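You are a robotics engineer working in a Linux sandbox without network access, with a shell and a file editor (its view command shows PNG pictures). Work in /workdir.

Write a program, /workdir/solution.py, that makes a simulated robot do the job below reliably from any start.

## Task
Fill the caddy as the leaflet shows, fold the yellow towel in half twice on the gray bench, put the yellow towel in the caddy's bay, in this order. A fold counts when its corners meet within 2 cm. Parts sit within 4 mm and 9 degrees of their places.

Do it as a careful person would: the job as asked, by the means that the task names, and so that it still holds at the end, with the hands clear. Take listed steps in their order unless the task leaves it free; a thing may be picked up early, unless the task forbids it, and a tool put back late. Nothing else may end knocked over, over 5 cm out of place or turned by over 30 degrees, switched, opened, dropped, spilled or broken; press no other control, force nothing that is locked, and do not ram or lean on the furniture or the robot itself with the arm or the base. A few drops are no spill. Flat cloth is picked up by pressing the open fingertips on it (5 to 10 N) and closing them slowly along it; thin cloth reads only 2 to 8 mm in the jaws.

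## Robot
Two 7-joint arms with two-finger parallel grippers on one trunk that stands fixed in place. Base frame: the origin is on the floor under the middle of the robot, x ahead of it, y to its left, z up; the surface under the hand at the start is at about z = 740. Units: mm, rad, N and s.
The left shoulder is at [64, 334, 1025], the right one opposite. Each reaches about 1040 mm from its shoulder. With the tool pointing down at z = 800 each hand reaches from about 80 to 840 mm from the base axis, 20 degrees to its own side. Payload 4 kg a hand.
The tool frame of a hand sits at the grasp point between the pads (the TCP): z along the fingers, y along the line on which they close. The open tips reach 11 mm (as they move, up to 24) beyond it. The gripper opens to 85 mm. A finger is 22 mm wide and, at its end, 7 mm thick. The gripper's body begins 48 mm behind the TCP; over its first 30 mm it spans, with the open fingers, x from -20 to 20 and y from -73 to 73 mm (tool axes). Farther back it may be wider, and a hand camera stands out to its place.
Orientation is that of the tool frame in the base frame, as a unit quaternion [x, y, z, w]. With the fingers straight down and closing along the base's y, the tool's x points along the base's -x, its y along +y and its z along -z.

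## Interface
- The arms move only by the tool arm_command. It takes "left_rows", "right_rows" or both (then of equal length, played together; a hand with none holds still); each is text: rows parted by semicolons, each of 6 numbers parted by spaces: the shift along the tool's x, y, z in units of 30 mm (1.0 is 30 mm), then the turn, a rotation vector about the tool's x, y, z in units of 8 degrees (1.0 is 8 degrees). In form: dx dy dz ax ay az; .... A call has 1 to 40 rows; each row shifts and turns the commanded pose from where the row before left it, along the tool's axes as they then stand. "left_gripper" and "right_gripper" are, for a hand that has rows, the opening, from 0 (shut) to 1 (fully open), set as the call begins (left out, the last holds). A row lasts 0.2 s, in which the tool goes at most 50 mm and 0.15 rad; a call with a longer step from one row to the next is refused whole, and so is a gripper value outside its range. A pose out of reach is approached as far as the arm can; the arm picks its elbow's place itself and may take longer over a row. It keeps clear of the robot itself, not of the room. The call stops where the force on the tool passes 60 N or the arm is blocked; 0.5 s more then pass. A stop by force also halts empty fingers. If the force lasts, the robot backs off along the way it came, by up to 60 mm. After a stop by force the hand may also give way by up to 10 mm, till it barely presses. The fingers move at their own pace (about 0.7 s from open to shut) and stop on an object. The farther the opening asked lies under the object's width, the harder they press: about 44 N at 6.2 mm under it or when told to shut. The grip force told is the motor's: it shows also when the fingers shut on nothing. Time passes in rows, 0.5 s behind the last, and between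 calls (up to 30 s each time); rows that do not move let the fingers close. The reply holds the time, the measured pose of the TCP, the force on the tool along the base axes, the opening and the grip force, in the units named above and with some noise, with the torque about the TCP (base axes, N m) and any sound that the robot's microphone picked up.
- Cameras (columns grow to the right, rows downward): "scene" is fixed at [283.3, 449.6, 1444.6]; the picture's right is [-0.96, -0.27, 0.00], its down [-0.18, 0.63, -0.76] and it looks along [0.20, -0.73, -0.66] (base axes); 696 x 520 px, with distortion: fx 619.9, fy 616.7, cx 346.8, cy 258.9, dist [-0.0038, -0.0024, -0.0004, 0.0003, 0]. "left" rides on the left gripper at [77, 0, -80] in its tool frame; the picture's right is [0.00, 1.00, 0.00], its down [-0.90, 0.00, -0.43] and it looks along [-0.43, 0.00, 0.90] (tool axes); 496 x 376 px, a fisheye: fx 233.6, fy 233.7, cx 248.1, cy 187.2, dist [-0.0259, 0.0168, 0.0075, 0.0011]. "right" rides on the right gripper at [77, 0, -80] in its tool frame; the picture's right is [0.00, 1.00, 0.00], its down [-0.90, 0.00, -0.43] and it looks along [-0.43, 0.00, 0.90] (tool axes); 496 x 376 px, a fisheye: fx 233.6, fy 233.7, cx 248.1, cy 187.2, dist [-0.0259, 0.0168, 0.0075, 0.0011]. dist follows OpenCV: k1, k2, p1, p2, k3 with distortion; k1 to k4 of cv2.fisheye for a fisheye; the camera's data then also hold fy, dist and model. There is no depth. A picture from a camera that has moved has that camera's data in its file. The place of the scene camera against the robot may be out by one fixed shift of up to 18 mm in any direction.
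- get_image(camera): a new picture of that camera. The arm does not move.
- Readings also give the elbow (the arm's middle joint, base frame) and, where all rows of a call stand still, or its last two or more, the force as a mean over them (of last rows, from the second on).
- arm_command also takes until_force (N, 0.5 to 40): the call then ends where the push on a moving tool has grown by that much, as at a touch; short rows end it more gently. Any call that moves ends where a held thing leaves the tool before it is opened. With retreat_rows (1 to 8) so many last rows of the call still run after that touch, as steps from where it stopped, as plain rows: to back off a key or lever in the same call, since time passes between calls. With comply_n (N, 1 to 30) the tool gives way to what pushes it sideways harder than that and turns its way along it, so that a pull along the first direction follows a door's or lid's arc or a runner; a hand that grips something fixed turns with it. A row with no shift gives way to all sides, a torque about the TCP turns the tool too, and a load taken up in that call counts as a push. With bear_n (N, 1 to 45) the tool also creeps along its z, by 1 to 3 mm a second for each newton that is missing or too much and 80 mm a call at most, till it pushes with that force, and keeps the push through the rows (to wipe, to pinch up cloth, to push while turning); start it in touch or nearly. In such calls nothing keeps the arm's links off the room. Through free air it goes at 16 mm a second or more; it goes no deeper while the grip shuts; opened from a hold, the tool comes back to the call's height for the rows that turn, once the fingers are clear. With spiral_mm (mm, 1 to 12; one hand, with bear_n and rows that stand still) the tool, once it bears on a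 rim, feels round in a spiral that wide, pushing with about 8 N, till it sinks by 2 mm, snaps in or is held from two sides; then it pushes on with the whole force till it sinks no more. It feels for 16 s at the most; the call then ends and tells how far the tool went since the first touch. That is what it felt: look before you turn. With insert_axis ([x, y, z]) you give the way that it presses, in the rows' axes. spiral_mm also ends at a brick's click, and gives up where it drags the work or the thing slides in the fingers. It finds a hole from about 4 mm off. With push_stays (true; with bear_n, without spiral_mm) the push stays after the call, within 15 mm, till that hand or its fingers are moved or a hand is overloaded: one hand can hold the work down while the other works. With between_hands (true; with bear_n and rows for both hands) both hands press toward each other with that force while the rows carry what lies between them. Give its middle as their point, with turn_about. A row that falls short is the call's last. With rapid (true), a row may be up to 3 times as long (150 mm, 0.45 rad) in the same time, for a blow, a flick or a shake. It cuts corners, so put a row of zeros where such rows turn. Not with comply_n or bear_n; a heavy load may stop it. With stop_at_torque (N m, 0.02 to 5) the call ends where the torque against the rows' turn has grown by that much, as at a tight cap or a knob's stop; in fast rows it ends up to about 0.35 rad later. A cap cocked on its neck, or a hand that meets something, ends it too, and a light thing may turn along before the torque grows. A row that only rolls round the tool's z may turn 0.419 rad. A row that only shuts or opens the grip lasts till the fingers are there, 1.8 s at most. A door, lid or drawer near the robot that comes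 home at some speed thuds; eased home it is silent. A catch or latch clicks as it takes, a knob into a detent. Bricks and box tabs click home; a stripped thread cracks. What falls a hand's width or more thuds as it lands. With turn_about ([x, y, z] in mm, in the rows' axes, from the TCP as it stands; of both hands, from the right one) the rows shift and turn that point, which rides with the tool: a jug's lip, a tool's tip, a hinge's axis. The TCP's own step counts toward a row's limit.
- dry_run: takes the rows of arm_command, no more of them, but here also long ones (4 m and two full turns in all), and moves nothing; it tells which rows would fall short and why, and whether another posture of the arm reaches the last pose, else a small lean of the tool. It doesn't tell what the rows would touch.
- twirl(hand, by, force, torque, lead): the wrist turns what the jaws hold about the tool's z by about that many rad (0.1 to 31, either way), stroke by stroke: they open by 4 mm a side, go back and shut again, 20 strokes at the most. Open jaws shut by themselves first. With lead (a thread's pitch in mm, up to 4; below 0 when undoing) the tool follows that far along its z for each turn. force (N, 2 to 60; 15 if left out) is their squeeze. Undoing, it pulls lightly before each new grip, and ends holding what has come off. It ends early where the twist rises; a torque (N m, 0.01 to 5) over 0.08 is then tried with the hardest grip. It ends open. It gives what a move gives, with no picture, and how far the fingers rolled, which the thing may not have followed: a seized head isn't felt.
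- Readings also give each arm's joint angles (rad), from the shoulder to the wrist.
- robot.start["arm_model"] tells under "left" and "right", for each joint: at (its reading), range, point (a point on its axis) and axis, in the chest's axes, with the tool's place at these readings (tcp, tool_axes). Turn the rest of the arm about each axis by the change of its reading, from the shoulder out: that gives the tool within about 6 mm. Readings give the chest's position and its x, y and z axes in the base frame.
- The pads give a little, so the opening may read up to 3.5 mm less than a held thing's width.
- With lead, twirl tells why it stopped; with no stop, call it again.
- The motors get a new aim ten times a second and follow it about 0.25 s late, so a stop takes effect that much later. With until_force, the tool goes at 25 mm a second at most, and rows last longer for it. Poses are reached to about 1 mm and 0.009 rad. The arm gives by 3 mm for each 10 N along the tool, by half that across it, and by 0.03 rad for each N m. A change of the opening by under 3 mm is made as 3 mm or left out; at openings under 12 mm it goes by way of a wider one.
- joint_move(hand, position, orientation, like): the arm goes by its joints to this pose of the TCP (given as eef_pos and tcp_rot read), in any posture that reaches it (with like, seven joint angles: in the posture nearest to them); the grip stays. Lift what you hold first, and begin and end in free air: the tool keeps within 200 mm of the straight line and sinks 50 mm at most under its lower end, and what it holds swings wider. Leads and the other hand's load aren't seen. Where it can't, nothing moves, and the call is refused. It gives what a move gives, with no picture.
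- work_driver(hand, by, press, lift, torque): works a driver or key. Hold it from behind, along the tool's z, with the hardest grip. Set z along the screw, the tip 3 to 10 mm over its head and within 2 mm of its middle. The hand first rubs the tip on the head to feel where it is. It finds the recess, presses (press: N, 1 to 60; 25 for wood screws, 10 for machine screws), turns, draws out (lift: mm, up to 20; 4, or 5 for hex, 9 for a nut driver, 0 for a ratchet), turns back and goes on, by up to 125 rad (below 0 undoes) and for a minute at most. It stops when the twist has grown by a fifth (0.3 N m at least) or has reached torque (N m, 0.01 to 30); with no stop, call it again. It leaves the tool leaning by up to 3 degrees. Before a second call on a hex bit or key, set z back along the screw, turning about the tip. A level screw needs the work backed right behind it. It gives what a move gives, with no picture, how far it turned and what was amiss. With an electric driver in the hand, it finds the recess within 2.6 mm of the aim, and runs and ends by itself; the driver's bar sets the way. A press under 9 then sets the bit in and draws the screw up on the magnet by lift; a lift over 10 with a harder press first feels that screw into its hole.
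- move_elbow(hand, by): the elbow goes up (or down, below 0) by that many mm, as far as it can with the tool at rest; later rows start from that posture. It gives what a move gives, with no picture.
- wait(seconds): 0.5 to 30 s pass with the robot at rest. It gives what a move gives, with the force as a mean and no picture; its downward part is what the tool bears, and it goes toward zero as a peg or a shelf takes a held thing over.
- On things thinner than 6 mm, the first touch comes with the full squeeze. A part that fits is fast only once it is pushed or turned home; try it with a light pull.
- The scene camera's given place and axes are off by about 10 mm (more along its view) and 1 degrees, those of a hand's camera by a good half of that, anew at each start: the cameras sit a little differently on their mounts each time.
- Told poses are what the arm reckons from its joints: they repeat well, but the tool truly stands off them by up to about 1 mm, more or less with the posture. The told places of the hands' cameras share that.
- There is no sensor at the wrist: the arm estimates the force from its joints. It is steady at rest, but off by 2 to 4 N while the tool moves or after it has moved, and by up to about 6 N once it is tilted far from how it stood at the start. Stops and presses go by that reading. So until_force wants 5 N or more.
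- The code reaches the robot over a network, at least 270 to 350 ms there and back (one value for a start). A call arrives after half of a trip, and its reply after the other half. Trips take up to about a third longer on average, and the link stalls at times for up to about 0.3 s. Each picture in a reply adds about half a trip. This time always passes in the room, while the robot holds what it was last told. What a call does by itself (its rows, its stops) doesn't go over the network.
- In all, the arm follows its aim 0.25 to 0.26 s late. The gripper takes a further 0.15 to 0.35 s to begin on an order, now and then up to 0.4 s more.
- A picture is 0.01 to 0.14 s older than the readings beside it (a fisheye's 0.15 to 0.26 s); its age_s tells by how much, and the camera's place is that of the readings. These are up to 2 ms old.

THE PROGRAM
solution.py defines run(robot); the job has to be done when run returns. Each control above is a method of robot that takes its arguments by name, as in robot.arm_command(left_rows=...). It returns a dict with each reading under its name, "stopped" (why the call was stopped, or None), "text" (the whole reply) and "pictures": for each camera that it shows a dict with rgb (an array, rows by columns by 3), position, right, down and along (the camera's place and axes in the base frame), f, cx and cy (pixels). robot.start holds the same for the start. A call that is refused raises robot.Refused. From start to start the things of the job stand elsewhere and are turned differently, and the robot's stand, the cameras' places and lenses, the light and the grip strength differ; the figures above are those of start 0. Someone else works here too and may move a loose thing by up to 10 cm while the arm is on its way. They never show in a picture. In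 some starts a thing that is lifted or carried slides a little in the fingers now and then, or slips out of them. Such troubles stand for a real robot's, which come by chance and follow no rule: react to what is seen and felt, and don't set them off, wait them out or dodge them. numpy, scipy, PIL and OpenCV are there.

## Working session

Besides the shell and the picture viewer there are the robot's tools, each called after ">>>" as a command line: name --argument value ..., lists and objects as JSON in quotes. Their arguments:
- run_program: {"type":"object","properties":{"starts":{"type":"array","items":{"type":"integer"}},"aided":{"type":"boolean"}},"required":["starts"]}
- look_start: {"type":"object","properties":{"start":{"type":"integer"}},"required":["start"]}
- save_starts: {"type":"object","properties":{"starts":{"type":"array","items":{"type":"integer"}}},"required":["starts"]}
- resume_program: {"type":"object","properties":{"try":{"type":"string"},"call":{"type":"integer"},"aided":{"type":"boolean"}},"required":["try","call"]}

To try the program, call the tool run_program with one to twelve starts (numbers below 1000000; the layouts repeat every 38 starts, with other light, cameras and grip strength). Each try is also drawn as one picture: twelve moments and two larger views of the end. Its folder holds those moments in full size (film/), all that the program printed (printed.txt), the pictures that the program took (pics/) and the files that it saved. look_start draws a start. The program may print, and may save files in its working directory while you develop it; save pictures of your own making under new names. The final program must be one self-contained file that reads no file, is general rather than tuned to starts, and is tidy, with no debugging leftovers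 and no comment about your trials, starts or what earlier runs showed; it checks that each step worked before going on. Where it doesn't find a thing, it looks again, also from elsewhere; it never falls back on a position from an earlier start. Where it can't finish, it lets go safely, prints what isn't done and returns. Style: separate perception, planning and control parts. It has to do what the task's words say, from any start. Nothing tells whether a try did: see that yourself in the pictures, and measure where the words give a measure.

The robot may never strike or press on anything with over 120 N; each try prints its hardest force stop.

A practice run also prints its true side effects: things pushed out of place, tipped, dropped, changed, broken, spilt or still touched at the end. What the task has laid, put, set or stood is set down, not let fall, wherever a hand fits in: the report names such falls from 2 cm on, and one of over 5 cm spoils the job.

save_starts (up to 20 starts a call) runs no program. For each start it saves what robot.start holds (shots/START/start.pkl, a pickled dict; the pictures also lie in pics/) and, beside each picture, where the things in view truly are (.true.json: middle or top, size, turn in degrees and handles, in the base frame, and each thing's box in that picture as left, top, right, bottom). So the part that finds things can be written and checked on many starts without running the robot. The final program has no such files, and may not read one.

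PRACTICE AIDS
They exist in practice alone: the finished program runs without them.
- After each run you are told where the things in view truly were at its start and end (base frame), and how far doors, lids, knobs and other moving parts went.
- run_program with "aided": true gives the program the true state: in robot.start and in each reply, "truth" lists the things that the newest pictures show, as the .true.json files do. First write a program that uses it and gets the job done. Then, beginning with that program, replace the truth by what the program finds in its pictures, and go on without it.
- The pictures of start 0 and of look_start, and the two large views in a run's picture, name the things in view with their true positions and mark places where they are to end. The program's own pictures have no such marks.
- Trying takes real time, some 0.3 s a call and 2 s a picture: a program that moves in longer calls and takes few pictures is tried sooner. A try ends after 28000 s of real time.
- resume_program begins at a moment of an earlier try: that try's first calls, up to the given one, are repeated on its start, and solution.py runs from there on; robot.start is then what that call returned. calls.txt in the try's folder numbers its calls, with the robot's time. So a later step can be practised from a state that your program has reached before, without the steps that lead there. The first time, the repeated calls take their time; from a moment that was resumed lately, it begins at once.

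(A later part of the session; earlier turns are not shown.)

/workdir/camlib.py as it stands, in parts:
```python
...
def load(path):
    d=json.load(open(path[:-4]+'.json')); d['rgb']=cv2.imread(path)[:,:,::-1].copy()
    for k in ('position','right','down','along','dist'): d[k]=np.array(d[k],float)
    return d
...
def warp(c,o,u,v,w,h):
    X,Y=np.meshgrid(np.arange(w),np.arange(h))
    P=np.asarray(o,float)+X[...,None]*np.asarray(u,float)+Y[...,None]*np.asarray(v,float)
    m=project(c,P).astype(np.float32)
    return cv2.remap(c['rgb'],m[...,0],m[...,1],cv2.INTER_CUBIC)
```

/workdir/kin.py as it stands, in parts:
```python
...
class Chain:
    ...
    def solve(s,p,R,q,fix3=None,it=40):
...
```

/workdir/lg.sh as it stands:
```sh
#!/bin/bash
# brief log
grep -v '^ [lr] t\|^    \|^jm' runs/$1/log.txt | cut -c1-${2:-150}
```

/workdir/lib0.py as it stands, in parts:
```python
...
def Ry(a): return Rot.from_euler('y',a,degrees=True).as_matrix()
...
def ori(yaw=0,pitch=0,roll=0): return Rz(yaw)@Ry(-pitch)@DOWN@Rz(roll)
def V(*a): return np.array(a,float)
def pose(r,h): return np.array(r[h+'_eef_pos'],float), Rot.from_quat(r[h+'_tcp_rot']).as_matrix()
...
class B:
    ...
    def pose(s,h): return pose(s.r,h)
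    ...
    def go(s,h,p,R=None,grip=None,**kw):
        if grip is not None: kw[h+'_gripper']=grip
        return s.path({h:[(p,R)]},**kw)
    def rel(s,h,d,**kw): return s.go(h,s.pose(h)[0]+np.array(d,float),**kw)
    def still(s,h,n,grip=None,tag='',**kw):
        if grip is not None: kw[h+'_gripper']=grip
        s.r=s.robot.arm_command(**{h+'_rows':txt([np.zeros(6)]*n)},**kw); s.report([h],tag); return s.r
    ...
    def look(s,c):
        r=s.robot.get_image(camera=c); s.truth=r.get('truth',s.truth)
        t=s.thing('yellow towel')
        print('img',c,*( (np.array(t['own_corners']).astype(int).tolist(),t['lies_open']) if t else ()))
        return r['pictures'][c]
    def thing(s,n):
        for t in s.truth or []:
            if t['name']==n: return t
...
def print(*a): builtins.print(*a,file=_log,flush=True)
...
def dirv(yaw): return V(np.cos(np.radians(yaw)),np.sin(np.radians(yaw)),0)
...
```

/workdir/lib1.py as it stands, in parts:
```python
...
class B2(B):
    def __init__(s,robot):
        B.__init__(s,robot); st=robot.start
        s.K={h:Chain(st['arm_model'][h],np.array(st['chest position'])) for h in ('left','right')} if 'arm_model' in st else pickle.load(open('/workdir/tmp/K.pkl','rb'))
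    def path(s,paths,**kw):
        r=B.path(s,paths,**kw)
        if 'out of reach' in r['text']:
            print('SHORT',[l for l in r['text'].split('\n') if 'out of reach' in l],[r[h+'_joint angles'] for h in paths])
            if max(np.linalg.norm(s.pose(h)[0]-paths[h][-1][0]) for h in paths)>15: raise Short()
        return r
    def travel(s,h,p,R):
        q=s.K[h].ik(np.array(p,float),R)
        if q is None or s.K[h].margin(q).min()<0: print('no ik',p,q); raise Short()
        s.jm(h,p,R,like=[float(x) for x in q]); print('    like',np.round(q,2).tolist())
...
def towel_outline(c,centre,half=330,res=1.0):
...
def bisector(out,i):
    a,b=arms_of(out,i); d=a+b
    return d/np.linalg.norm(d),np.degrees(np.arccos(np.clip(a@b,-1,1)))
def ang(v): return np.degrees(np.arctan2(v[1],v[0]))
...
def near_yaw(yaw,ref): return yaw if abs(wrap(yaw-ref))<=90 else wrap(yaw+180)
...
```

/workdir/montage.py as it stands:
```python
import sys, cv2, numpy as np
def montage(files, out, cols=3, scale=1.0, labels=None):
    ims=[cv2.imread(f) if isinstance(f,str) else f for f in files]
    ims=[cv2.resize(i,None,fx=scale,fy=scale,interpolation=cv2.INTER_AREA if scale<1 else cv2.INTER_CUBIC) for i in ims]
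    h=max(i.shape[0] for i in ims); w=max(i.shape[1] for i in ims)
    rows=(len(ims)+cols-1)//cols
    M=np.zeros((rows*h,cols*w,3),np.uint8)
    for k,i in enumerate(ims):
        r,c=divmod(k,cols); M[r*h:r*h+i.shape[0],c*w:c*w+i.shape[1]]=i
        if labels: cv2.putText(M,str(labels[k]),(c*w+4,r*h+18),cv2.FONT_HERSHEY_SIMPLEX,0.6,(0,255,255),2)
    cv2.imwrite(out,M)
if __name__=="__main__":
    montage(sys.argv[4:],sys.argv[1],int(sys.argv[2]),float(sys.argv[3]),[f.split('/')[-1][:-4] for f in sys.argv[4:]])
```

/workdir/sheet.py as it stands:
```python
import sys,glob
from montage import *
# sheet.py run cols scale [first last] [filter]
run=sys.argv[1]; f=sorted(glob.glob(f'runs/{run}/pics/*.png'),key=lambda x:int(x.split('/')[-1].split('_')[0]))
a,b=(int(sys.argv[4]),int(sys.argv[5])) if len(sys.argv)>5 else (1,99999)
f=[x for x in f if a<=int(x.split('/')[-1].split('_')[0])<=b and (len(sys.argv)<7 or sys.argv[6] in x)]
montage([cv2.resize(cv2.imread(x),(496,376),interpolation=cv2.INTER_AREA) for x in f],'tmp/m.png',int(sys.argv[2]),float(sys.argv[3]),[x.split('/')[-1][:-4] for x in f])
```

View /workdir/tmp/m.png

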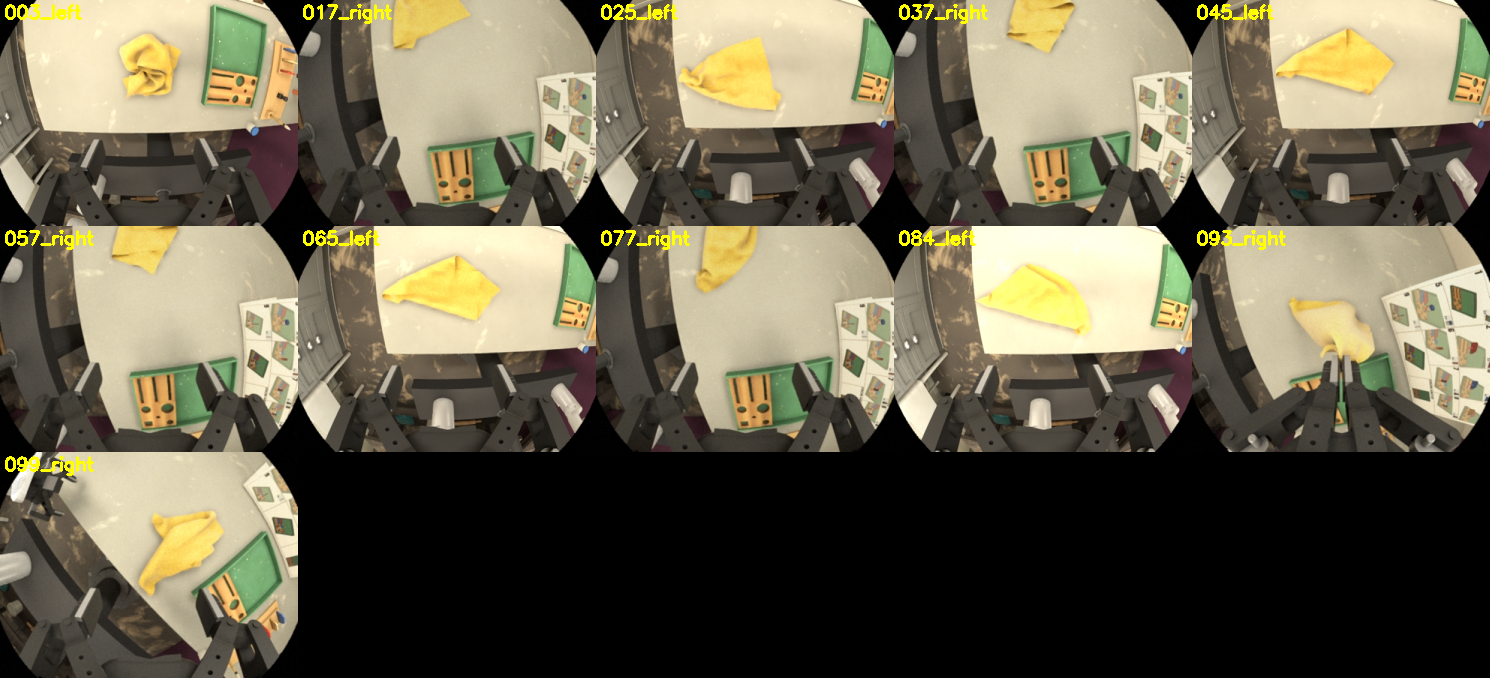

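```bash
cd /workdir; cat >> lib1.py <<'E'
def rays(c,uv):
    uv=np.asarray(uv,float); x=(uv[...,0]-c['cx'])/c['f']; y=(uv[...,1]-c['cy'])/c['fy']
    rd=np.hypot(x,y)+1e-9; th=rd.copy(); k=c['dist']
    for _ in range(10):
        t2=th*th; th=rd/(1+t2*(k[0]+t2*(k[1]+t2*(k[2]+t2*k[3]))))
    return np.stack([np.sin(th)*x/rd,np.sin(th)*y/rd,np.cos(th)],-1)@np.array([c['right'],c['down'],c['along']])
def lowest_ray(c,top):
    im=cv2.GaussianBlur(c['rgb'],(3,3),0.6).astype(float)+1
    r,gg,b=im[...,0],im[...,1],im[...,2]
    mask=((b/gg<0.5)&(gg/r>0.6)&(gg/r<1.05)&(r>35)).astype(np.uint8)
    mask=cv2.morphologyEx(mask,cv2.MORPH_OPEN,np.ones((2,2),np.uint8))
    n,lab,st,_=cv2.connectedComponentsWithStats(mask)
    k=1+np.argmax(st[1:,4]); v,u=np.nonzero(lab==k)
    d=rays(c,np.c_[u,v]); i=np.argsort(d[:,2])[:4]
    d=d[i].mean(0); return c['position'],d/np.linalg.norm(d)
def meet(rs):
    A=sum(np.eye(3)-np.outer(d,d) for o,d in rs); B_=sum((np.eye(3)-np.outer(d,d))@o for o,d in rs)
    p=np.linalg.solve(A,B_); return p,max(np.linalg.norm(np.cross(p-o,d)) for o,d in rs)
YAW={'left':-70,'right':70}
def other(h): return 'left' if h=='right' else 'right'
def run2(b,ws,**kw): return b.path({h:[w[h] for w in ws] for h in ('left','right')},**kw)
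def pinch3(b,h,xy,yaw,opening=0.5,force=8,z0=785,pitch=0):
    R=ori(yaw,pitch)
    b.go(h,[xy[0],xy[1],850],R,grip=opening)
    b.go(h,[xy[0],xy[1],z0],R)
    b.go(h,[xy[0],xy[1],750],R,until_force=6,step=10)
    b.still(h,4,grip=0,bear_n=force)
    print('pinch',h,b.r[h+'_width'],b.r[h+'_finger_force'])
def take_lowest(b,h,ztip):
    y=YAW[h]; R=ori(y,90); o=other(h); top=b.pose(o)[0]; side=dirv(y+90)
    b.travel(h,V(top[0],top[1],ztip+24)-190*dirv(y)-55*side,R)
    O,d=lowest_ray(b.look(h),top)
    z=O[2]+d[2]*np.linalg.norm((top-O)[:2])/np.linalg.norm(d[:2])
    if abs(z-ztip)>30:
        b.rel(o,[0,0,min(ztip-z,20)],tail=4); O,d=lowest_ray(b.look(h),top)
    rs=[(O,d)]; top=b.pose(o)[0]
    b.rel(h,110*side,tail=1); rs.append(lowest_ray(b.look(h),top))
    k,gap=meet(rs); print('tip',k,gap)
    b.go(h,k+V(0,0,24)-80*dirv(y),R,tail=1); rs.append(lowest_ray(b.look(h),top))
    k,gap=meet(rs); print('tip',k,gap,'hang',np.linalg.norm(k-top))
    b.go(h,k+V(0,0,24)-3*dirv(y),R,step=25,tail=1)
    b.still(h,1,grip=0); b.look(h); print('grab',b.r[h+'_width'],b.r[h+'_finger_force'])
    return np.linalg.norm(b.pose(h)[0]-top)
def swing(b,M,L,pitch):
    pl,pr=b.pose('left')[0],b.pose('right')[0]; ws=[]; u0=(pl-pr)/np.linalg.norm(pl-pr)
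    P0={h:np.degrees(np.arccos(-b.pose(h)[1][2,2])) for h in YAW}
    for a in (0.25,0.5,0.75,1):
        u=u0*(1-a)+a*V(0,1,0); u/=np.linalg.norm(u); m=(pl+pr)/2*(1-a)+a*M
        ws.append({h:(m+s*u*L/2,ori(YAW[h],P0[h]*(1-a)+a*pitch)) for h,s in (('left',1),('right',-1))})
    return ws
E
cat lib0.py kin.py lib1.py > solution.py; cat >> solution.py <<'E'
def run(robot):
    b=B2(robot)
    t=b.thing('yellow towel'); c=np.array(t['centre'])
    bench=b.thing('gray bench')['top']; cad=b.thing('green caddy')['centre']
    X=bench[0]-200; Y0=cad[1]+106+70; Yc=Y0+170
    C=V(540,Yc-60,0)
    R=ori(-90); b.travel('left',V(c[0],c[1]+20,960),R)
    out=towel_outline(b.look('left'),c)
    hull=cv2.convexHull(out.astype(np.float32),returnPoints=False)[:,0]
    i=min(hull,key=lambda i:bisector(out,i)[1])
    d,a=bisector(out,i); print('vertex',out[i],a)
    pinch3(b,'left',out[i]+20*d,near_yaw(ang(d),-150),0.5)
    p=b.pose('left')[0]
    b.path({'left':[(p+V(0,0,100),None),(C+V(0,0,1050),ori(-110,25)),(C+V(0,0,1370),ori(-70,65))]},tail=3,left_gripper=0)
    h='right'
    for it in range(4):
        L=take_lowest(b,h,1000 if h=='right' else 915); print('L',L)
        if L>335: break
        run2(b,swing(b,C+V(0,0,1200),L*0.8,55))
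        o=other(h)
        b.still(o,2,grip=1); b.rel(o,-130*dirv(YAW[o])+V(0,0,0))
        b.go(h,C+V(0,0,1290 if h=='right' else 1370),ori(YAW[h],50 if h=='right' else 65),tail=3)
        h=o
    def both(x,z,L,pitch=15): return {'left':(V(x,Yc+L/2,z),ori(-80,pitch)),'right':(V(x,Yc-L/2,z),ori(80,pitch))}
    run2(b,swing(b,V(540,Yc,1100),L-15,45)+[both(X+130,1020,L,30)],tail=2); b.look('right')
    run2(b,[both(X+130,975,L,25),both(X+40,930,L),both(X-90,810,L),both(X-150,785,L)],step=30,tail=2)
    b.still('right',2,grip=0.6)
    b.rel('right',[0,-30,120])
    b.go('right',[X-60,Yc-90,1000],ori(80,5),grip=1,tail=1)
    out=towel_outline(b.look('right'),[X,Yc])
E
```

```text
(no output)
```

>>> run_program --starts '[0,7,11,14]' --aided true

```text
start 0: the program ran to its end; ended at 144 s after 74 calls; force stops 0; side effects: tk towel is still touched; picture: runs/008_start0/film.png
truly, at the start (base frame, mm): green caddy middle [531.0, -200.0, 755.0], turned -89.0 degrees; bamboo rib middle [602.0, -442.0, 776.0], turned -92.0 degrees; blue rib middle [645.0, -443.0, 776.0], turned -92.0 degrees; red rib middle [559.0, -440.0, 776.0], turned -92.0 degrees; slip jar middle [326.0, -307.0, 765.0], turned -103.0 degrees; texture roller middle [591.0, -332.0, 765.0], turned 53.0 degrees; round stamp middle [414.0, -411.0, 775.0], turned -64.0 degrees; square stamp middle [420.0, -358.0, 775.0], turned -173.0 degrees; slip brush middle [371.0, -392.0, 819.0], turned -92.0 degrees; yellow towel middle [590.0, 35.0, 759.0], its own corners [[549.0, 31.0, 741.0], [504.0, 102.0, 760.0], [660.0, 35.0, 741.0], [636.0, -60.0, 741.0]], 27% lying open; gray bench top [685.0, -120.0, 740.0], turned -90.0 degrees; caddy's bay top [586.0, -199.0, 746.0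], turned -89.0 degrees; drying board middle [504.0, -437.0, 754.0], turned -92.0 degrees
truly, at the end (base frame, mm): green caddy middle [531.0, -200.0, 755.0], turned -89.0 degrees; bamboo rib middle [602.0, -442.0, 776.0], turned -92.0 degrees; blue rib middle [645.0, -443.0, 776.0], turned -92.0 degrees; red rib middle [559.0, -440.0, 776.0], turned -92.0 degrees; slip jar middle [326.0, -307.0, 765.0], turned -103.0 degrees; texture roller middle [591.0, -332.0, 765.0], turned 53.0 degrees; square stamp middle [420.0, -358.0, 775.0], turned -173.0 degrees; slip brush middle [371.0, -392.0, 819.0], turned -92.0 degrees; yellow towel middle [472.0, 270.0, 757.0], its own corners [[542.0, 308.0, 745.0], [537.0, 235.0, 741.0], [465.0, 270.0, 741.0], [342.0, 348.0, 746.0]], 37% lying open; gray bench top [685.0, -120.0, 740.0], turned -90.0 degrees; caddy's bay top [586.0, -199.0, 746.0], turned -89.0 degrees

start 7: the program ran to its end; ended at 63 s after 25 calls; force stops 0; side effects: tk towel is still touched; picture: runs/008_start7/film.png
truly, at the start (base frame, mm): green caddy middle [610.0, -217.0, 755.0], turned -84.0 degrees; bamboo rib middle [623.0, -454.0, 776.0], turned -87.0 degrees; blue rib middle [666.0, -452.0, 776.0], turned -87.0 degrees; red rib middle [580.0, -456.0, 776.0], turned -87.0 degrees; slip jar middle [785.0, -543.0, 765.0], turned -40.0 degrees; texture roller middle [496.0, -630.0, 773.0], turned 53.0 degrees; round stamp middle [565.0, -584.0, 766.0], turned 108.0 degrees; square stamp middle [616.0, -376.0, 775.0], turned -11.0 degrees; slip brush middle [388.0, -425.0, 819.0], turned -87.0 degrees; yellow towel middle [596.0, 51.0, 758.0], its own corners [[558.0, 61.0, 743.0], [508.0, 123.0, 764.0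], [673.0, 19.0, 741.0], [651.0, -46.0, 748.0]], 24% lying open; gray bench top [735.0, -170.0, 740.0], turned -90.0 degrees; caddy's bay top [664.0, -211.0, 746.0], turned -84.0 degrees; drying board middle [525.0, -459.0, 754.0], turned -87.0 degrees
truly, at the end (base frame, mm): green caddy middle [610.0, -217.0, 755.0], turned -84.0 degrees; bamboo rib middle [623.0, -454.0, 776.0], turned -87.0 degrees; blue rib middle [666.0, -452.0, 776.0], turned -87.0 degrees; red rib middle [580.0, -456.0, 776.0], turned -87.0 degrees; slip jar middle [785.0, -543.0, 765.0], turned -40.0 degrees; round stamp middle [565.0, -584.0, 766.0], turned 108.0 degrees; square stamp middle [616.0, -376.0, 775.0], turned -11.0 degrees; slip brush middle [388.0, -425.0, 819.0], turned -87.0 degrees; yellow towel middle [393.0, 167.0, 743.0], its own corners [[575.0, 137.0, 741.0], [338.0, -40.0, 741.0], [431.0, 164.0, 741.0], [385.0, 324.0, 781.0]], 66% lying open; gray bench top [735.0, -170.0, 740.0], turned -90.0 degrees; caddy's bay top [664.0, -211.0, 746.0], turned -84.0 degrees

start 11: the program ran to its end; ended at 64 s after 25 calls; force stops 0; side effects: tk towel is still touched; picture: runs/008_start11/film.png
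truly, at the start (base frame, mm): green caddy middle [601.0, -213.0, 755.0], turned -93.0 degrees; bamboo rib middle [643.0, -480.0, 776.0], turned -90.0 degrees; blue rib middle [686.0, -480.0, 776.0], turned -90.0 degrees; red rib middle [600.0, -480.0, 776.0], turned -90.0 degrees; slip jar middle [349.0, -350.0, 765.0], turned -151.0 degrees; texture roller middle [519.0, -612.0, 773.0], turned -160.0 degrees; round stamp middle [597.0, -619.0, 766.0], turned -36.0 degrees; square stamp middle [494.0, -481.0, 775.0], turned 172.0 degrees; slip brush middle [410.0, -440.0, 819.0], turned -90.0 degrees; yellow towel middle [555.0, 72.0, 759.0], its own corners [[497.0, 51.0, 741.0], [473.0, 141.0, 761.0], [602.0, 75.0, 741.0], [609.0, -24.0, 741.0]], 26% lying open; gray bench top [735.0, -170.0, 740.0], turned -90.0 degrees; caddy's bay top [656.0, -215.0, 746.0], turned -93.0 degrees; drying board middle [545.0, -480.0, 754.0], turned -90.0 degrees
truly, at the end (base frame, mm): green caddy middle [601.0, -213.0, 755.0], turned -93.0 degrees; bamboo rib middle [643.0, -480.0, 776.0], turned -90.0 degrees; blue rib middle [686.0, -480.0, 776.0], turned -90.0 degrees; red rib middle [600.0, -480.0, 776.0], turned -90.0 degrees; slip jar middle [349.0, -350.0, 765.0], turned -151.0 degrees; texture roller middle [519.0, -612.0, 773.0], turned -160.0 degrees; round stamp middle [597.0, -619.0, 766.0], turned -36.0 degrees; square stamp middle [494.0, -481.0, 775.0], turned 172.0 degrees; slip brush middle [410.0, -440.0, 819.0], turned -90.0 degrees; yellow towel middle [410.0, 158.0, 746.0], its own corners [[554.0, 179.0, 741.0], [376.0, -49.0, 741.0], [525.0, 124.0, 742.0], [401.0, 282.0, 762.0]], 49% lying open; gray bench top [735.0, -170.0, 740.0], turned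 -90.0 degrees; caddy's bay top [656.0, -215.0, 746.0], turned -93.0 degrees; kiln furniture board middle [700.0, 345.0, 533.0], turned -90.0 degrees

start 14: the program ran to its end; ended at 62 s after 23 calls; force stops 0; side effects: tk towel is still touched; picture: runs/008_start14/film.png
truly, at the start (base frame, mm): green caddy middle [550.0, -224.0, 755.0], turned -92.0 degrees; bamboo rib middle [580.0, -503.0, 776.0], turned -89.0 degrees; blue rib middle [623.0, -502.0, 776.0], turned -89.0 degrees; red rib middle [537.0, -504.0, 776.0], turned -89.0 degrees; slip jar middle [324.0, -526.0, 774.0], turned 90.0 degrees; texture roller middle [342.0, -577.0, 782.0], turned -51.0 degrees; round stamp middle [446.0, -508.0, 775.0], turned 160.0 degrees; square stamp middle [459.0, -446.0, 775.0], turned -85.0 degrees; slip brush middle [346.0, -468.0, 819.0], turned -89.0 degrees; yellow towel middle [493.0, 76.0, 761.0], its own corners [[456.0, 79.0, 741.0], [426.0, 154.0, 765.0], [560.0, 66.0, 741.0], [531.0, -30.0, 741.0]], 23% lying open; gray bench top [685.0, -170.0, 740.0], turned -90.0 degrees; caddy's bay top [605.0, -226.0, 746.0], turned -92.0 degrees; drying board middle [482.0, -505.0, 754.0], turned -89.0 degrees
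truly, at the end (base frame, mm): green caddy middle [550.0, -224.0, 755.0], turned -92.0 degrees; bamboo rib middle [580.0, -503.0, 776.0], turned -89.0 degrees; blue rib middle [623.0, -502.0, 776.0], turned -89.0 degrees; red rib middle [537.0, -504.0, 776.0], turned -89.0 degrees; slip jar middle [324.0, -526.0, 774.0], turned 90.0 degrees; texture roller middle [342.0, -577.0, 782.0], turned -51.0 degrees; round stamp middle [446.0, -508.0, 775.0], turned 160.0 degrees; square stamp middle [459.0, -446.0, 775.0], turned -85.0 degrees; slip brush middle [346.0, -468.0, 819.0], turned -89.0 degrees; yellow towel middle [444.0, 339.0, 753.0], its own corners [[574.0, 381.0, 780.0], [461.0, 334.0, 741.0], [486.0, 334.0, 753.0], [348.0, 286.0, 741.0]], 31% lying open; gray bench top [685.0, -170.0, 740.0], turned -90.0 degrees; caddy's bay top [605.0, -226.0, 746.0], turned -92.0 degrees
```

```bash
cd /workdir; for s in 0 7 11 14; do ./lg.sh 008_start$s 200; tail -1 runs/008_start$s/log.txt; done; python3 sheet.py 008_start0 5 0.6
```

```text
img left [[549, 31, 741], [504, 102, 760], [660, 35, 741], [636, -60, 741]] 0.27
vertex [595. -38.] 49.90754897928669
pinch left 4.3 43.7
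   off by 6.7 mm 0.014 rad []
img right [[590, 41, 1179], [479, 102, 1036], [565, 26, 1183], [580, 46, 1323]] 0.13
img right [[590, 41, 1144], [480, 100, 1000], [565, 26, 1148], [580, 45, 1288]] 0.13
img right [[589, 41, 1144], [480, 100, 1000], [564, 26, 1148], [580, 45, 1288]] 0.13
tip [ 480.8  107.4 1006. ] 0.22072545734258722
img right [[590, 40, 1144], [479, 100, 1000], [565, 26, 1148], [580, 45, 1288]] 0.13
tip [ 481.   108.2 1005.7] 1.0990328505397875 hang 331.76478858918716
img right [[606, 58, 1146], [476, 95, 1018], [557, 34, 1146], [579, 45, 1288]] 0.12
grab 2.3 43.8
L 307.978392099186
img left [[541, 96, 1058], [534, 71, 1287], [548, 113, 1031], [530, 150, 927]] 0.15
img left [[542, 94, 949], [534, 71, 1178], [550, 112, 922], [530, 151, 818]] 0.15
img left [[541, 94, 949], [534, 70, 1178], [549, 112, 922], [531, 149, 818]] 0.15
tip [525.5 149.3 834.5] 21.075507361481165
img left [[541, 94, 949], [534, 71, 1178], [548, 112, 922], [531, 149, 818]] 0.15
tip [526.9 171.2 836.5] 28.489959316318412 hang 354.94399493251774
img left [[547, 90, 951], [534, 71, 1178], [552, 106, 921], [535, 148, 824]] 0.13
grab 2.0 44.1
L 332.8163607757286
img right [[626, 88, 1114], [499, 7, 1036], [535, 35, 1189], [545, 77, 1326]] 0.14
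img right [[625, 91, 1032], [500, 12, 952], [536, 34, 1106], [545, 77, 1243]] 0.13
img right [[626, 90, 1032], [498, 10, 952], [536, 35, 1106], [545, 77, 1242]] 0.14
tip [506.7  28.9 960.9] 1.1334583355833094
img right [[626, 90, 1032], [498, 10, 952], [535, 35, 1106], [545, 77, 1242]] 0.14
tip [506.   26.5 961.3] 1.8192896542013788 hang 332.5910254005521
img right [[637, 82, 1034], [508, 18, 959], [537, 35, 1105], [546, 77, 1243]] 0.11
grab 2.3 43.9
L 310.05144734382384
img left [[550, 112, 1058], [538, 66, 1272], [547, 109, 1035], [559, 163, 933]] 0.16
img left [[549, 111, 961], [538, 65, 1175], [545, 108, 938], [559, 162, 837]] 0.16
img left [[550, 110, 961], [538, 65, 1175], [547, 108, 939], [560, 160, 837]] 0.16
tip [539.5 186.4 874.8] 1.1618306730499766
img left [[550, 111, 961], [538, 65, 1175], [546, 108, 939], [559, 161, 837]] 0.16
tip [537.2 189.5 875.4] 2.507018963852064 hang 334.9155268726211
img left [[559, 110, 962], [538, 65, 1175], [558, 103, 939], [549, 167, 843]] 0.13
grab 2.0 43.0
L 313.2701070960969
img right [[602, 267, 743], [545, 243, 741], [620, 304, 838], [615, 336, 967]] 0.16
img right [[542, 308, 745], [537, 235, 741], [465, 270, 741], [342, 348, 746]] 0.37
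img right [[542, 308, 745], [537, 235, 741], [465, 270, 741], [342, 348, 746]] 0.37
img left [[558, 61, 743], [508, 123, 764], [673, 19, 741], [651, -46, 748]] 0.24
vertex [640. -47.] 69.16091512332429
pinch left 2.5 41.9
   off by 7.6 mm 0.009 rad []
img right [[519, 27, 1064], [566, 66, 955], [573, 82, 1104], [543, 62, 1362]] 0.13
img right [[517, 29, 1084], [567, 67, 975], [575, 79, 1124], [543, 62, 1381]] 0.13
img right [[518, 28, 1084], [565, 66, 974], [573, 81, 1124], [543, 62, 1381]] 0.13
tip [563.4  62.6 966.7] 0.4011571448687838
img right [[519, 28, 1084], [566, 66, 974], [573, 83, 1123], [543, 62, 1381]] 0.13
tip [564.2  64.9 966.4] 1.112252415282967 hang 416.59554151003186
img right [[519, 22, 1084], [566, 69, 975], [570, 90, 1124], [543, 62, 1381]] 0.13
grab 1.5 41.3
L 392.75662947937633
img right [[736, 116, 817], [664, -77, 1005], [638, 152, 870], [666, 323, 1017]] 0.32
img right [[575, 137, 741], [338, -40, 741], [431, 164, 741], [385, 324, 781]] 0.66
img right [[575, 137, 741], [338, -40, 741], [431, 164, 741], [385, 324, 781]] 0.66
img left [[497, 51, 741], [473, 141, 761], [602, 75, 741], [609, -24, 741]] 0.26
vertex [607. -21.] 69.61202640016539
pinch left 2.7 12.3
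   off by 7.3 mm 0.009 rad []
img right [[567, 59, 1101], [482, 56, 982], [575, 52, 1091], [549, 41, 1369]] 0.12
img right [[568, 57, 1056], [482, 55, 937], [575, 49, 1046], [550, 41, 1324]] 0.12
img right [[567, 59, 1056], [482, 54, 937], [574, 51, 1046], [549, 41, 1324]] 0.12
tip [489.5  22.1 967.6] 32.15931170492413
img right [[567, 60, 1056], [482, 54, 937], [574, 52, 1046], [549, 41, 1324]] 0.12
tip [488.2  41.  959.4] 43.422822417657436 hang 364.4180843464459
img right [[552, 43, 1055], [497, 73, 938], [570, 35, 1046], [549, 41, 1324]] 0.12
grab 2.0 33.5
L 340.9418425479631
img right [[676, 158, 810], [658, -57, 965], [704, 103, 855], [674, 272, 1005]] 0.17
img right [[554, 179, 741], [376, -49, 741], [525, 124, 742], [401, 282, 762]] 0.49
img right [[554, 179, 741], [376, -49, 741], [525, 124, 742], [401, 282, 762]] 0.49
img left [[456, 79, 741], [426, 154, 765], [560, 66, 741], [531, -30, 741]] 0.23
vertex [484.  -6.] 65.83908487667571
pinch left 7.1 7.6
   off by 4.4 mm 0.004 rad []
img right [[581, 88, 1072], [492, 86, 1018], [563, 17, 1206], [561, 11, 1343]] 0.12
img right [[581, 88, 1072], [492, 86, 1018], [563, 16, 1206], [561, 11, 1343]] 0.12
tip [ 480.7  -72.4 1004.3] 26.745919423637016
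img right [[578, 90, 1072], [491, 81, 1018], [564, 17, 1206], [561, 11, 1343]] 0.12
tip [ 484.1  -79.1 1004. ] 28.440839205471182 hang 392.58794885964824
img right [[580, 89, 1072], [491, 85, 1018], [563, 17, 1206], [561, 11, 1343]] 0.12
grab 0.0 18.1
L 371.93281651395046
img right [[649, 352, 741], [493, 345, 744], [641, 282, 860], [621, 273, 969]] 0.18
   off by 3.1 mm 0.009 rad []
img right [[574, 381, 780], [461, 334, 741], [486, 334, 753], [348, 286, 741]] 0.31
img right [[574, 381, 780], [461, 334, 741], [486, 334, 753], [348, 286, 741]] 0.31
```

View /workdir/tmp/m.png

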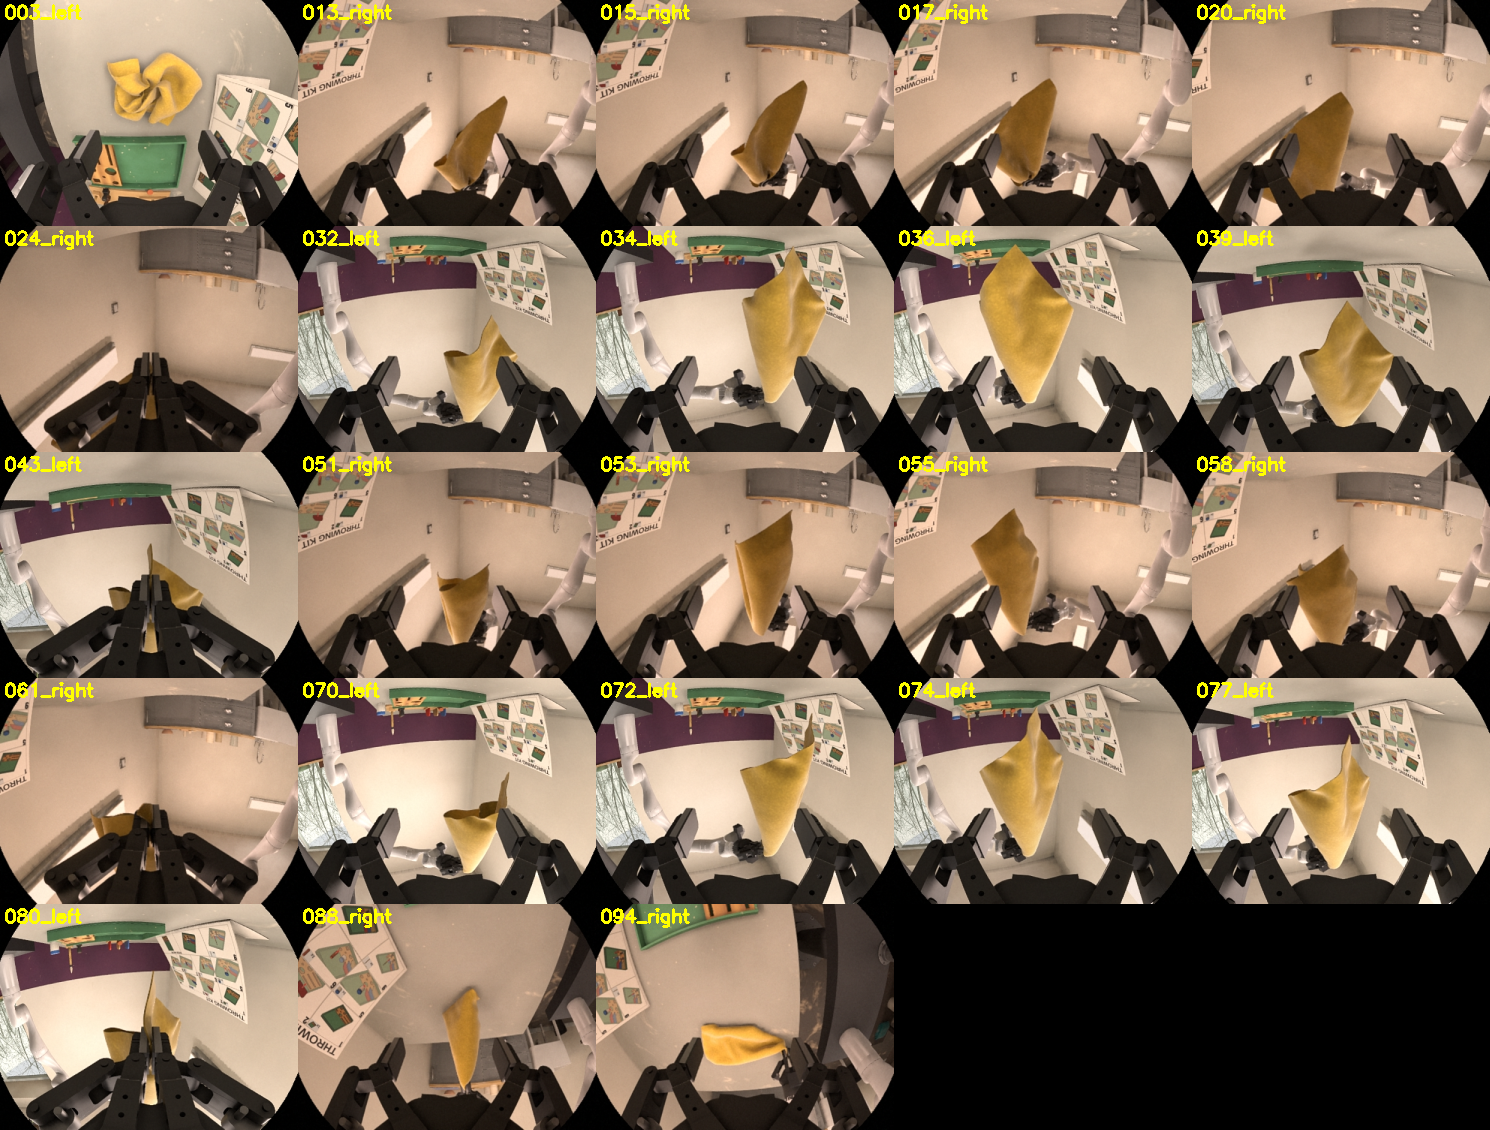

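```bash
cd /workdir; python3 - <<'E'
s=open('lib1.py').read()
s=s.replace("""        s.K={h:Chain(st['arm_model'][h],np.array(st['chest position'])) for h in ('left','right')} if 'arm_model' in st else pickle.load(open('/workdir/tmp/K.pkl','rb'))""","""        if 'arm_model' not in st: print('no arm model'); st=pickle.load(open('/workdir/shots/0/start.pkl','rb'))
        s.K={h:Chain(st['arm_model'][h],np.array(st['chest position'])) for h in ('left','right')}""")
open('lib1.py','w').write(s)
E
cat lib0.py kin.py lib1.py > solution.py; cat >> solution.py <<'E'
def run(robot):
    b=B2(robot)
    c=b.look('right')
    bench=b.thing('gray bench')['top']; cad=[610,-215]
    X=bench[0]-200; Y0=cad[1]+106+70; Yc=Y0+170
    out=towel_outline(c,[X,Yc])
    i=np.argmax(out[:,0]); d,a=bisector(out,i); print('vertex',out[i],a,d)
    pinch3(b,'right',out[i]+20*d,near_yaw(ang(d),120),0.45)
    b.still('right',1,grip=0)
    pl,pr=b.pose('left')[0],b.pose('right')[0]; L=np.linalg.norm(pl-pr); print('L',L)
    def both(x,z,L,pitch=15): return {'left':(V(x,Yc+L/2,z),ori(-80,pitch)),'right':(V(x,Yc-L/2,z),ori(100,pitch))}
    run2(b,[{'left':(pl+V(0,0,120),None),'right':(pr+V(0,0,120),None)},both(X+20,1020,L-20,25),both(X+20,1120,L-20,35)],tail=3)
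    b.look('right')
    for k in range(7):
        run2(b,[both(X+20,1120,L-10+10*k,35)],tail=3); F=np.array(b.r['left_wrist_force'])-b.r['right_wrist_force']; print('L',L-10+10*k,F,b.r['left_width'],b.r['right_width'])
        if k==0: F0=F
        if abs(F[1]-F0[1])>8: break
    L=L-10+10*k-8
    b.look('right')
    run2(b,[both(X+200,1090,L,30),both(X+200,1060,L,30),both(X+110,1010,L,25),both(X-110,800,L,10),both(X-150,775,L,10)],step=30,tail=2)
    b.look('right')
    run2(b,[both(X-150,775,L,10)],left_gripper=0.5,right_gripper=0.5,tail=3)
    run2(b,[both(X-160,900,L+60,10),both(X-160,1000,L+200,10)],left_gripper=0.5,right_gripper=0.5)
    b.go('left',[X-30,Yc+20,1060],ori(-90,0),grip=1,tail=1)
    out=towel_outline(b.look('left'),[X,Yc])
E
```

```text
(no output)
```

>>> resume_program --try "008_start7" --call 25 --aided true

```text
start 7: the program crashed; ended at 93 s after 16 calls; force stops 0; side effects: tk towel is still touched; picture: runs/009_start7/film.png
truly, at the start (base frame, mm): green caddy middle [610.0, -217.0, 755.0], turned -84.0 degrees; bamboo rib middle [623.0, -454.0, 776.0], turned -87.0 degrees; blue rib middle [666.0, -452.0, 776.0], turned -87.0 degrees; red rib middle [580.0, -456.0, 776.0], turned -87.0 degrees; slip jar middle [785.0, -543.0, 765.0], turned -40.0 degrees; texture roller middle [496.0, -630.0, 773.0], turned 53.0 degrees; round stamp middle [565.0, -584.0, 766.0], turned 108.0 degrees; square stamp middle [616.0, -376.0, 775.0], turned -11.0 degrees; slip brush middle [388.0, -425.0, 819.0], turned -87.0 degrees; yellow towel middle [596.0, 51.0, 758.0], its own corners [[558.0, 61.0, 743.0], [508.0, 123.0, 764.0], [673.0, 19.0, 741.0], [651.0, -46.0, 748.0]], 24% lying open; gray bench top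 [735.0, -170.0, 740.0], turned -90.0 degrees; caddy's bay top [664.0, -211.0, 746.0], turned -84.0 degrees; drying board middle [525.0, -459.0, 754.0], turned -87.0 degrees
truly, at the end (base frame, mm): green caddy middle [610.0, -217.0, 755.0], turned -84.0 degrees; bamboo rib middle [623.0, -454.0, 776.0], turned -87.0 degrees; blue rib middle [666.0, -452.0, 776.0], turned -87.0 degrees; red rib middle [580.0, -456.0, 776.0], turned -87.0 degrees; slip jar middle [785.0, -543.0, 765.0], turned -40.0 degrees; texture roller middle [496.0, -630.0, 773.0], turned 53.0 degrees; round stamp middle [565.0, -584.0, 766.0], turned 108.0 degrees; square stamp middle [616.0, -376.0, 775.0], turned -11.0 degrees; slip brush middle [388.0, -425.0, 819.0], turned -87.0 degrees; yellow towel middle [662.0, 136.0, 984.0], its own corners [[678.0, -18.0, 1068.0], [682.0, -6.0, 857.0], [681.0, 279.0, 838.0], [684.0, 271.0, 1094.0]], 13% lying open; gray bench top [735.0, -170.0, 740.0], turned -90.0 degrees; caddy's bay top [664.0, -211.0, 746.0], turned -84.0 degrees; throwing kit leaflet middle [927.0, -164.0, 873.0], turned -96.0 degrees
Traceback (most recent call last):
  File "solution.py", line 240, in run
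    run2(b,[both(X+200,1090,L,30),both(X+200,1060,L,30),both(X+110,1010,L,25),both(X-110,800,L,10),both(X-150,775,L,10)],step=30,tail=2)
    ~~~~^^^^^^^^^^^^^^^^^^^^^^^^^^^^^^^^^^^^^^^^^^^^^^^^^^^^^^^^^^^^^^^^^^^^^^^^^^^^^^^^^^^^^^^^^^^^^^^^^^^^^^^^^^^^^^^^^^^^^^^^^^^^^^^^
  File "solution.py", line 191, in run2
    def run2(b,ws,**kw): return b.path({h:[w[h] for w in ws] for h in ('left','right')},**kw)
                                ~~~~~~^^^^^^^^^^^^^^^^^^^^^^^^^^^^^^^^^^^^^^^^^^^^^^^^^^^^^^^
  File "solution.py", line 125, in path
    if max(np.linalg.norm(s.pose(h)[0]-paths[h][-1][0]) for h in paths)>15: raise Short()
                                                                            ^^^^^^^^^^^^^
<run_path>.Short
```

```bash
cd /workdir; r=$(ls runs | tail -1); echo $r; ./lg.sh $r; tail -1 runs/$r/log.txt;  python3 sheet.py $r 3 0.8
```

```text
009_start7
img right [[575, 137, 741], [338, -40, 741], [431, 164, 741], [385, 324, 781]] 0.66
vertex [564. 126.] 92.78773509782205 [-1.  0.]
pinch right 2.1 41.3
L 255.88303968805747
   off by 7.1 mm 0.009 rad []
img right [[561, 2, 1076], [569, 9, 871], [546, 281, 865], [556, 245, 1117]] 0.23
L 245.88303968805747 [ 1.7 -1.   0.8] 2.5 2.1
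L 255.88303968805747 [ 0.   0.5 -0.7] 2.5 2.1
L 265.88303968805747 [-0.6  0.5 -1.2] 2.5 2.1
L 275.88303968805747 [ 0.5 -0.2  1. ] 2.5 2.1
L 285.88303968805747 [-1.2 -5.1  4.3] 2.5 2.1
L 295.88303968805747 [  2.2 -10.5   1.6] 2.5 2.1
img right [[565, -17, 1088], [567, -4, 878], [552, 281, 861], [555, 272, 1117]] 0.13
   off by 440.0 mm 0.373 rad ['right hand out of reach, approached as far as the arm can: row 5 (row 5: joint 4 at its end (1 is at the shoulder); sho
   off by 430.4 mm 0.385 rad ['right hand out of reach, approached as far as the arm can: row 5 (row 5: joint 4 at its end (1 is at the shoulder); sho
SHORT ['right hand out of reach, approached as far as the arm can: row 5 (row 5: joint 4 at its end (1 is at the shoulder); short by 17.0 mm and 0.017
SHORT ['right hand out of reach, approached as far as the arm can: row 5 (row 5: joint 4 at its end (1 is at the shoulder); short by 17.0 mm and 0.017 rad)'] [[-0.182, 0.771, -0.019, 0.688, -0.538, 1.667, -1.637], [0.239, 1.063, 0.08, 0.068, -0.674, 1.906, -1.861]]
```

View /workdir/tmp/m.png

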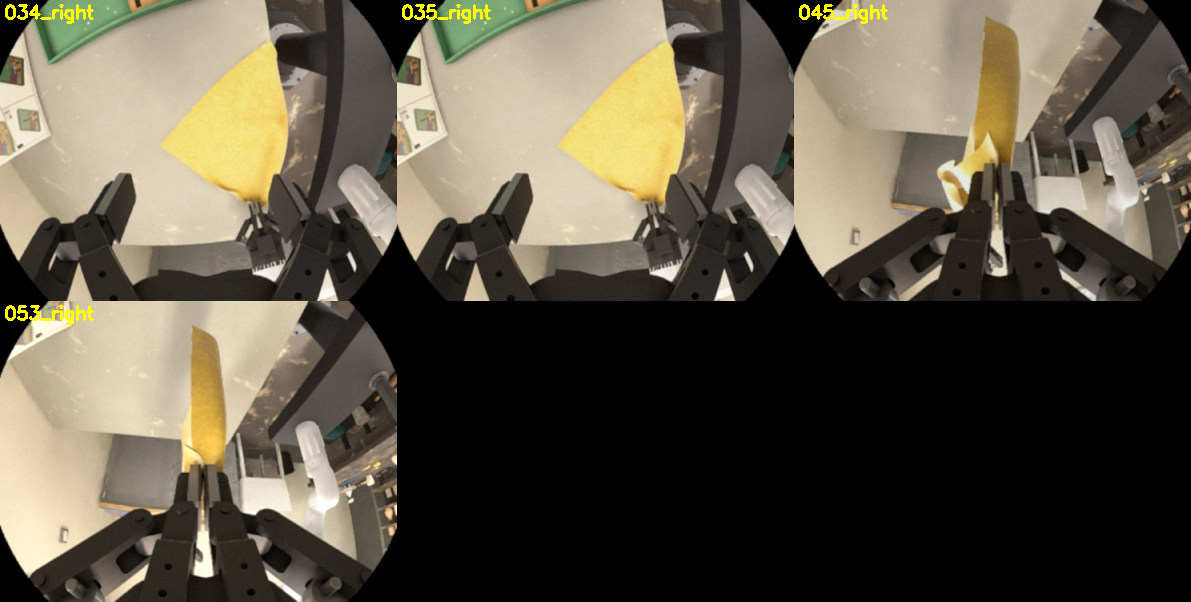

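```bash
cd /workdir; tail -4 runs/009_start7/calls.txt; cat lib0.py kin.py lib1.py > solution.py; cat >> solution.py <<'E'
def run(robot):
    b=B2(robot)
    X=535; Yc=131; L=286
    def both(x,z,L,pitch=15,lean=0): return {'left':(V(x,Yc+L/2,z),Ry(-lean)@ori(-90,pitch)),'right':(V(x,Yc-L/2,z),Ry(-lean)@ori(90,pitch))}
    run2(b,[both(X+200,1050,L,20,35),both(X+200,1030,L,20,35)],tail=2); b.look('right')
    run2(b,[both(X+110,980,L,20,35),both(X-90,800,L,10,25),both(X-140,772,L,10,20)],step=30,tail=2)
    b.look('right')
    run2(b,[both(X-140,772,L,10,20)],left_gripper=0.3,right_gripper=0.3,tail=3)
    run2(b,[both(X-170,830,L+20,10,10),both(X-160,1000,L+300,10)])
    b.go('left',[X-30,Yc+20,1060],ori(-90,0),grip=1,tail=1)
    out=towel_outline(b.look('left'),[X,Yc])
E
```

```text
38 88.0 s arm_command
39 89.6 s arm_command
40 89.9 s get_image
41 92.8 s arm_command
```

>>> resume_program --try "009_start7" --call 40 --aided true

```text
start 7: the program ran to its end; ended at 106 s after 8 calls; force stops 0; side effects: none; picture: runs/010_start7/film.png
truly, at the start (base frame, mm): green caddy middle [610.0, -217.0, 755.0], turned -84.0 degrees; bamboo rib middle [623.0, -454.0, 776.0], turned -87.0 degrees; blue rib middle [666.0, -452.0, 776.0], turned -87.0 degrees; red rib middle [580.0, -456.0, 776.0], turned -87.0 degrees; slip jar middle [785.0, -543.0, 765.0], turned -40.0 degrees; texture roller middle [496.0, -630.0, 773.0], turned 53.0 degrees; round stamp middle [565.0, -584.0, 766.0], turned 108.0 degrees; square stamp middle [616.0, -376.0, 775.0], turned -11.0 degrees; slip brush middle [388.0, -425.0, 819.0], turned -87.0 degrees; yellow towel middle [596.0, 51.0, 758.0], its own corners [[558.0, 61.0, 743.0], [508.0, 123.0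, 764.0], [673.0, 19.0, 741.0], [651.0, -46.0, 748.0]], 24% lying open; gray bench top [735.0, -170.0, 740.0], turned -90.0 degrees; caddy's bay top [664.0, -211.0, 746.0], turned -84.0 degrees; drying board middle [525.0, -459.0, 754.0], turned -87.0 degrees
truly, at the end (base frame, mm): green caddy middle [610.0, -217.0, 755.0], turned -84.0 degrees; bamboo rib middle [623.0, -454.0, 776.0], turned -87.0 degrees; blue rib middle [666.0, -452.0, 776.0], turned -87.0 degrees; slip jar middle [785.0, -543.0, 765.0], turned -40.0 degrees; square stamp middle [616.0, -376.0, 775.0], turned -11.0 degrees; slip brush middle [388.0, -425.0, 819.0], turned -87.0 degrees; yellow towel middle [497.0, 128.0, 744.0], its own corners [[411.0, -30.0, 761.0], [615.0, -35.0, 742.0], [646.0, 280.0, 741.0], [374.0, 267.0, 749.0]], 81% lying open; gray bench top [735.0, -170.0, 740.0], turned -90.0 degrees; caddy's bay top [664.0, -211.0, 746.0], turned -84.0 degrees; drying board middle [525.0, -459.0, 754.0], turned -87.0 degrees
```

```bash
cd /workdir; r=$(ls runs | tail -1); echo $r; ./lg.sh $r; tail -1 runs/$r/calls.txt;  python3 sheet.py $r 4 0.75
```

```text
010_start7
img right [[759, -21, 1011], [761, -18, 778], [766, 294, 776], [738, 272, 1025]] 0.1
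   off by 6.1 mm 0.012 rad ['left hand out of reach, approached as far as the arm can: row 15 (row 15: joint 4 at its end (1 is at the shoulder); shor
SHORT ['left hand out of reach, approached as far as the arm can: row 15 (row 15: joint 4 at its end (1 is at the shoulder); short by 6.0 mm and 0.0 r
img right [[416, -25, 750], [613, -36, 742], [651, 280, 741], [402, 271, 770]] 0.78
   off by 4.5 mm 0.004 rad []
img left [[411, -30, 761], [615, -35, 742], [646, 280, 741], [374, 267, 749]] 0.81
48 105.3 s get_image
```

View /workdir/tmp/m.png

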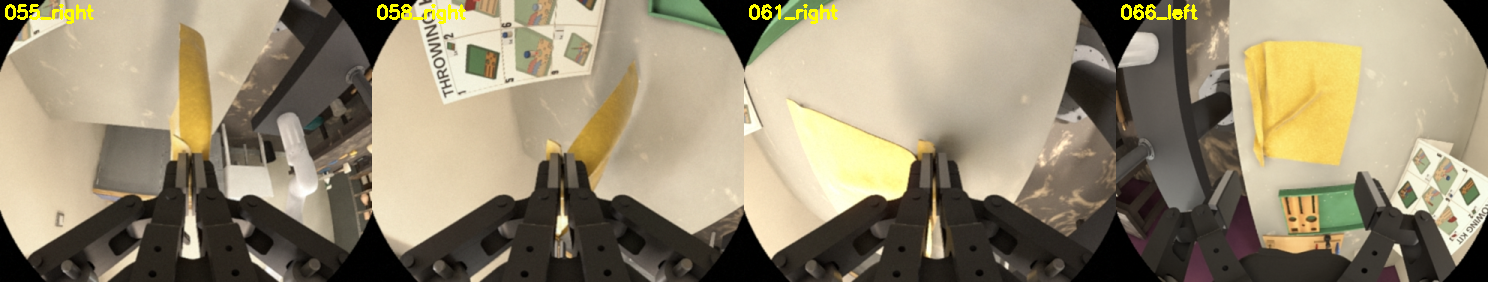

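```bash
cd /workdir; cat > top.py <<'E'
import sys
from camlib import *
from montage import montage
def top(path,cx,cy,half=220,res=0.7,z=742):
    c=load(path); n=int(2*half/res)
    im=warp(c,[cx+half,cy+half,z],[0,-res,0],[-res,0,0],n,n)[:,:,::-1].copy()
    return im
if __name__=='__main__':
    cx,cy,half,res=map(float,sys.argv[1:5]); fs=sys.argv[5:]
    montage([top(f,cx,cy,half,res) for f in fs],'tmp/m.png',min(len(fs),4),1,[f.split('/')[1][:12]+' '+f.split('/')[-1][:3] for f in fs])
E
python3 top.py 500 128 220 0.7 runs/010_start7/pics/066_left.png
```

```text
(no output)
```

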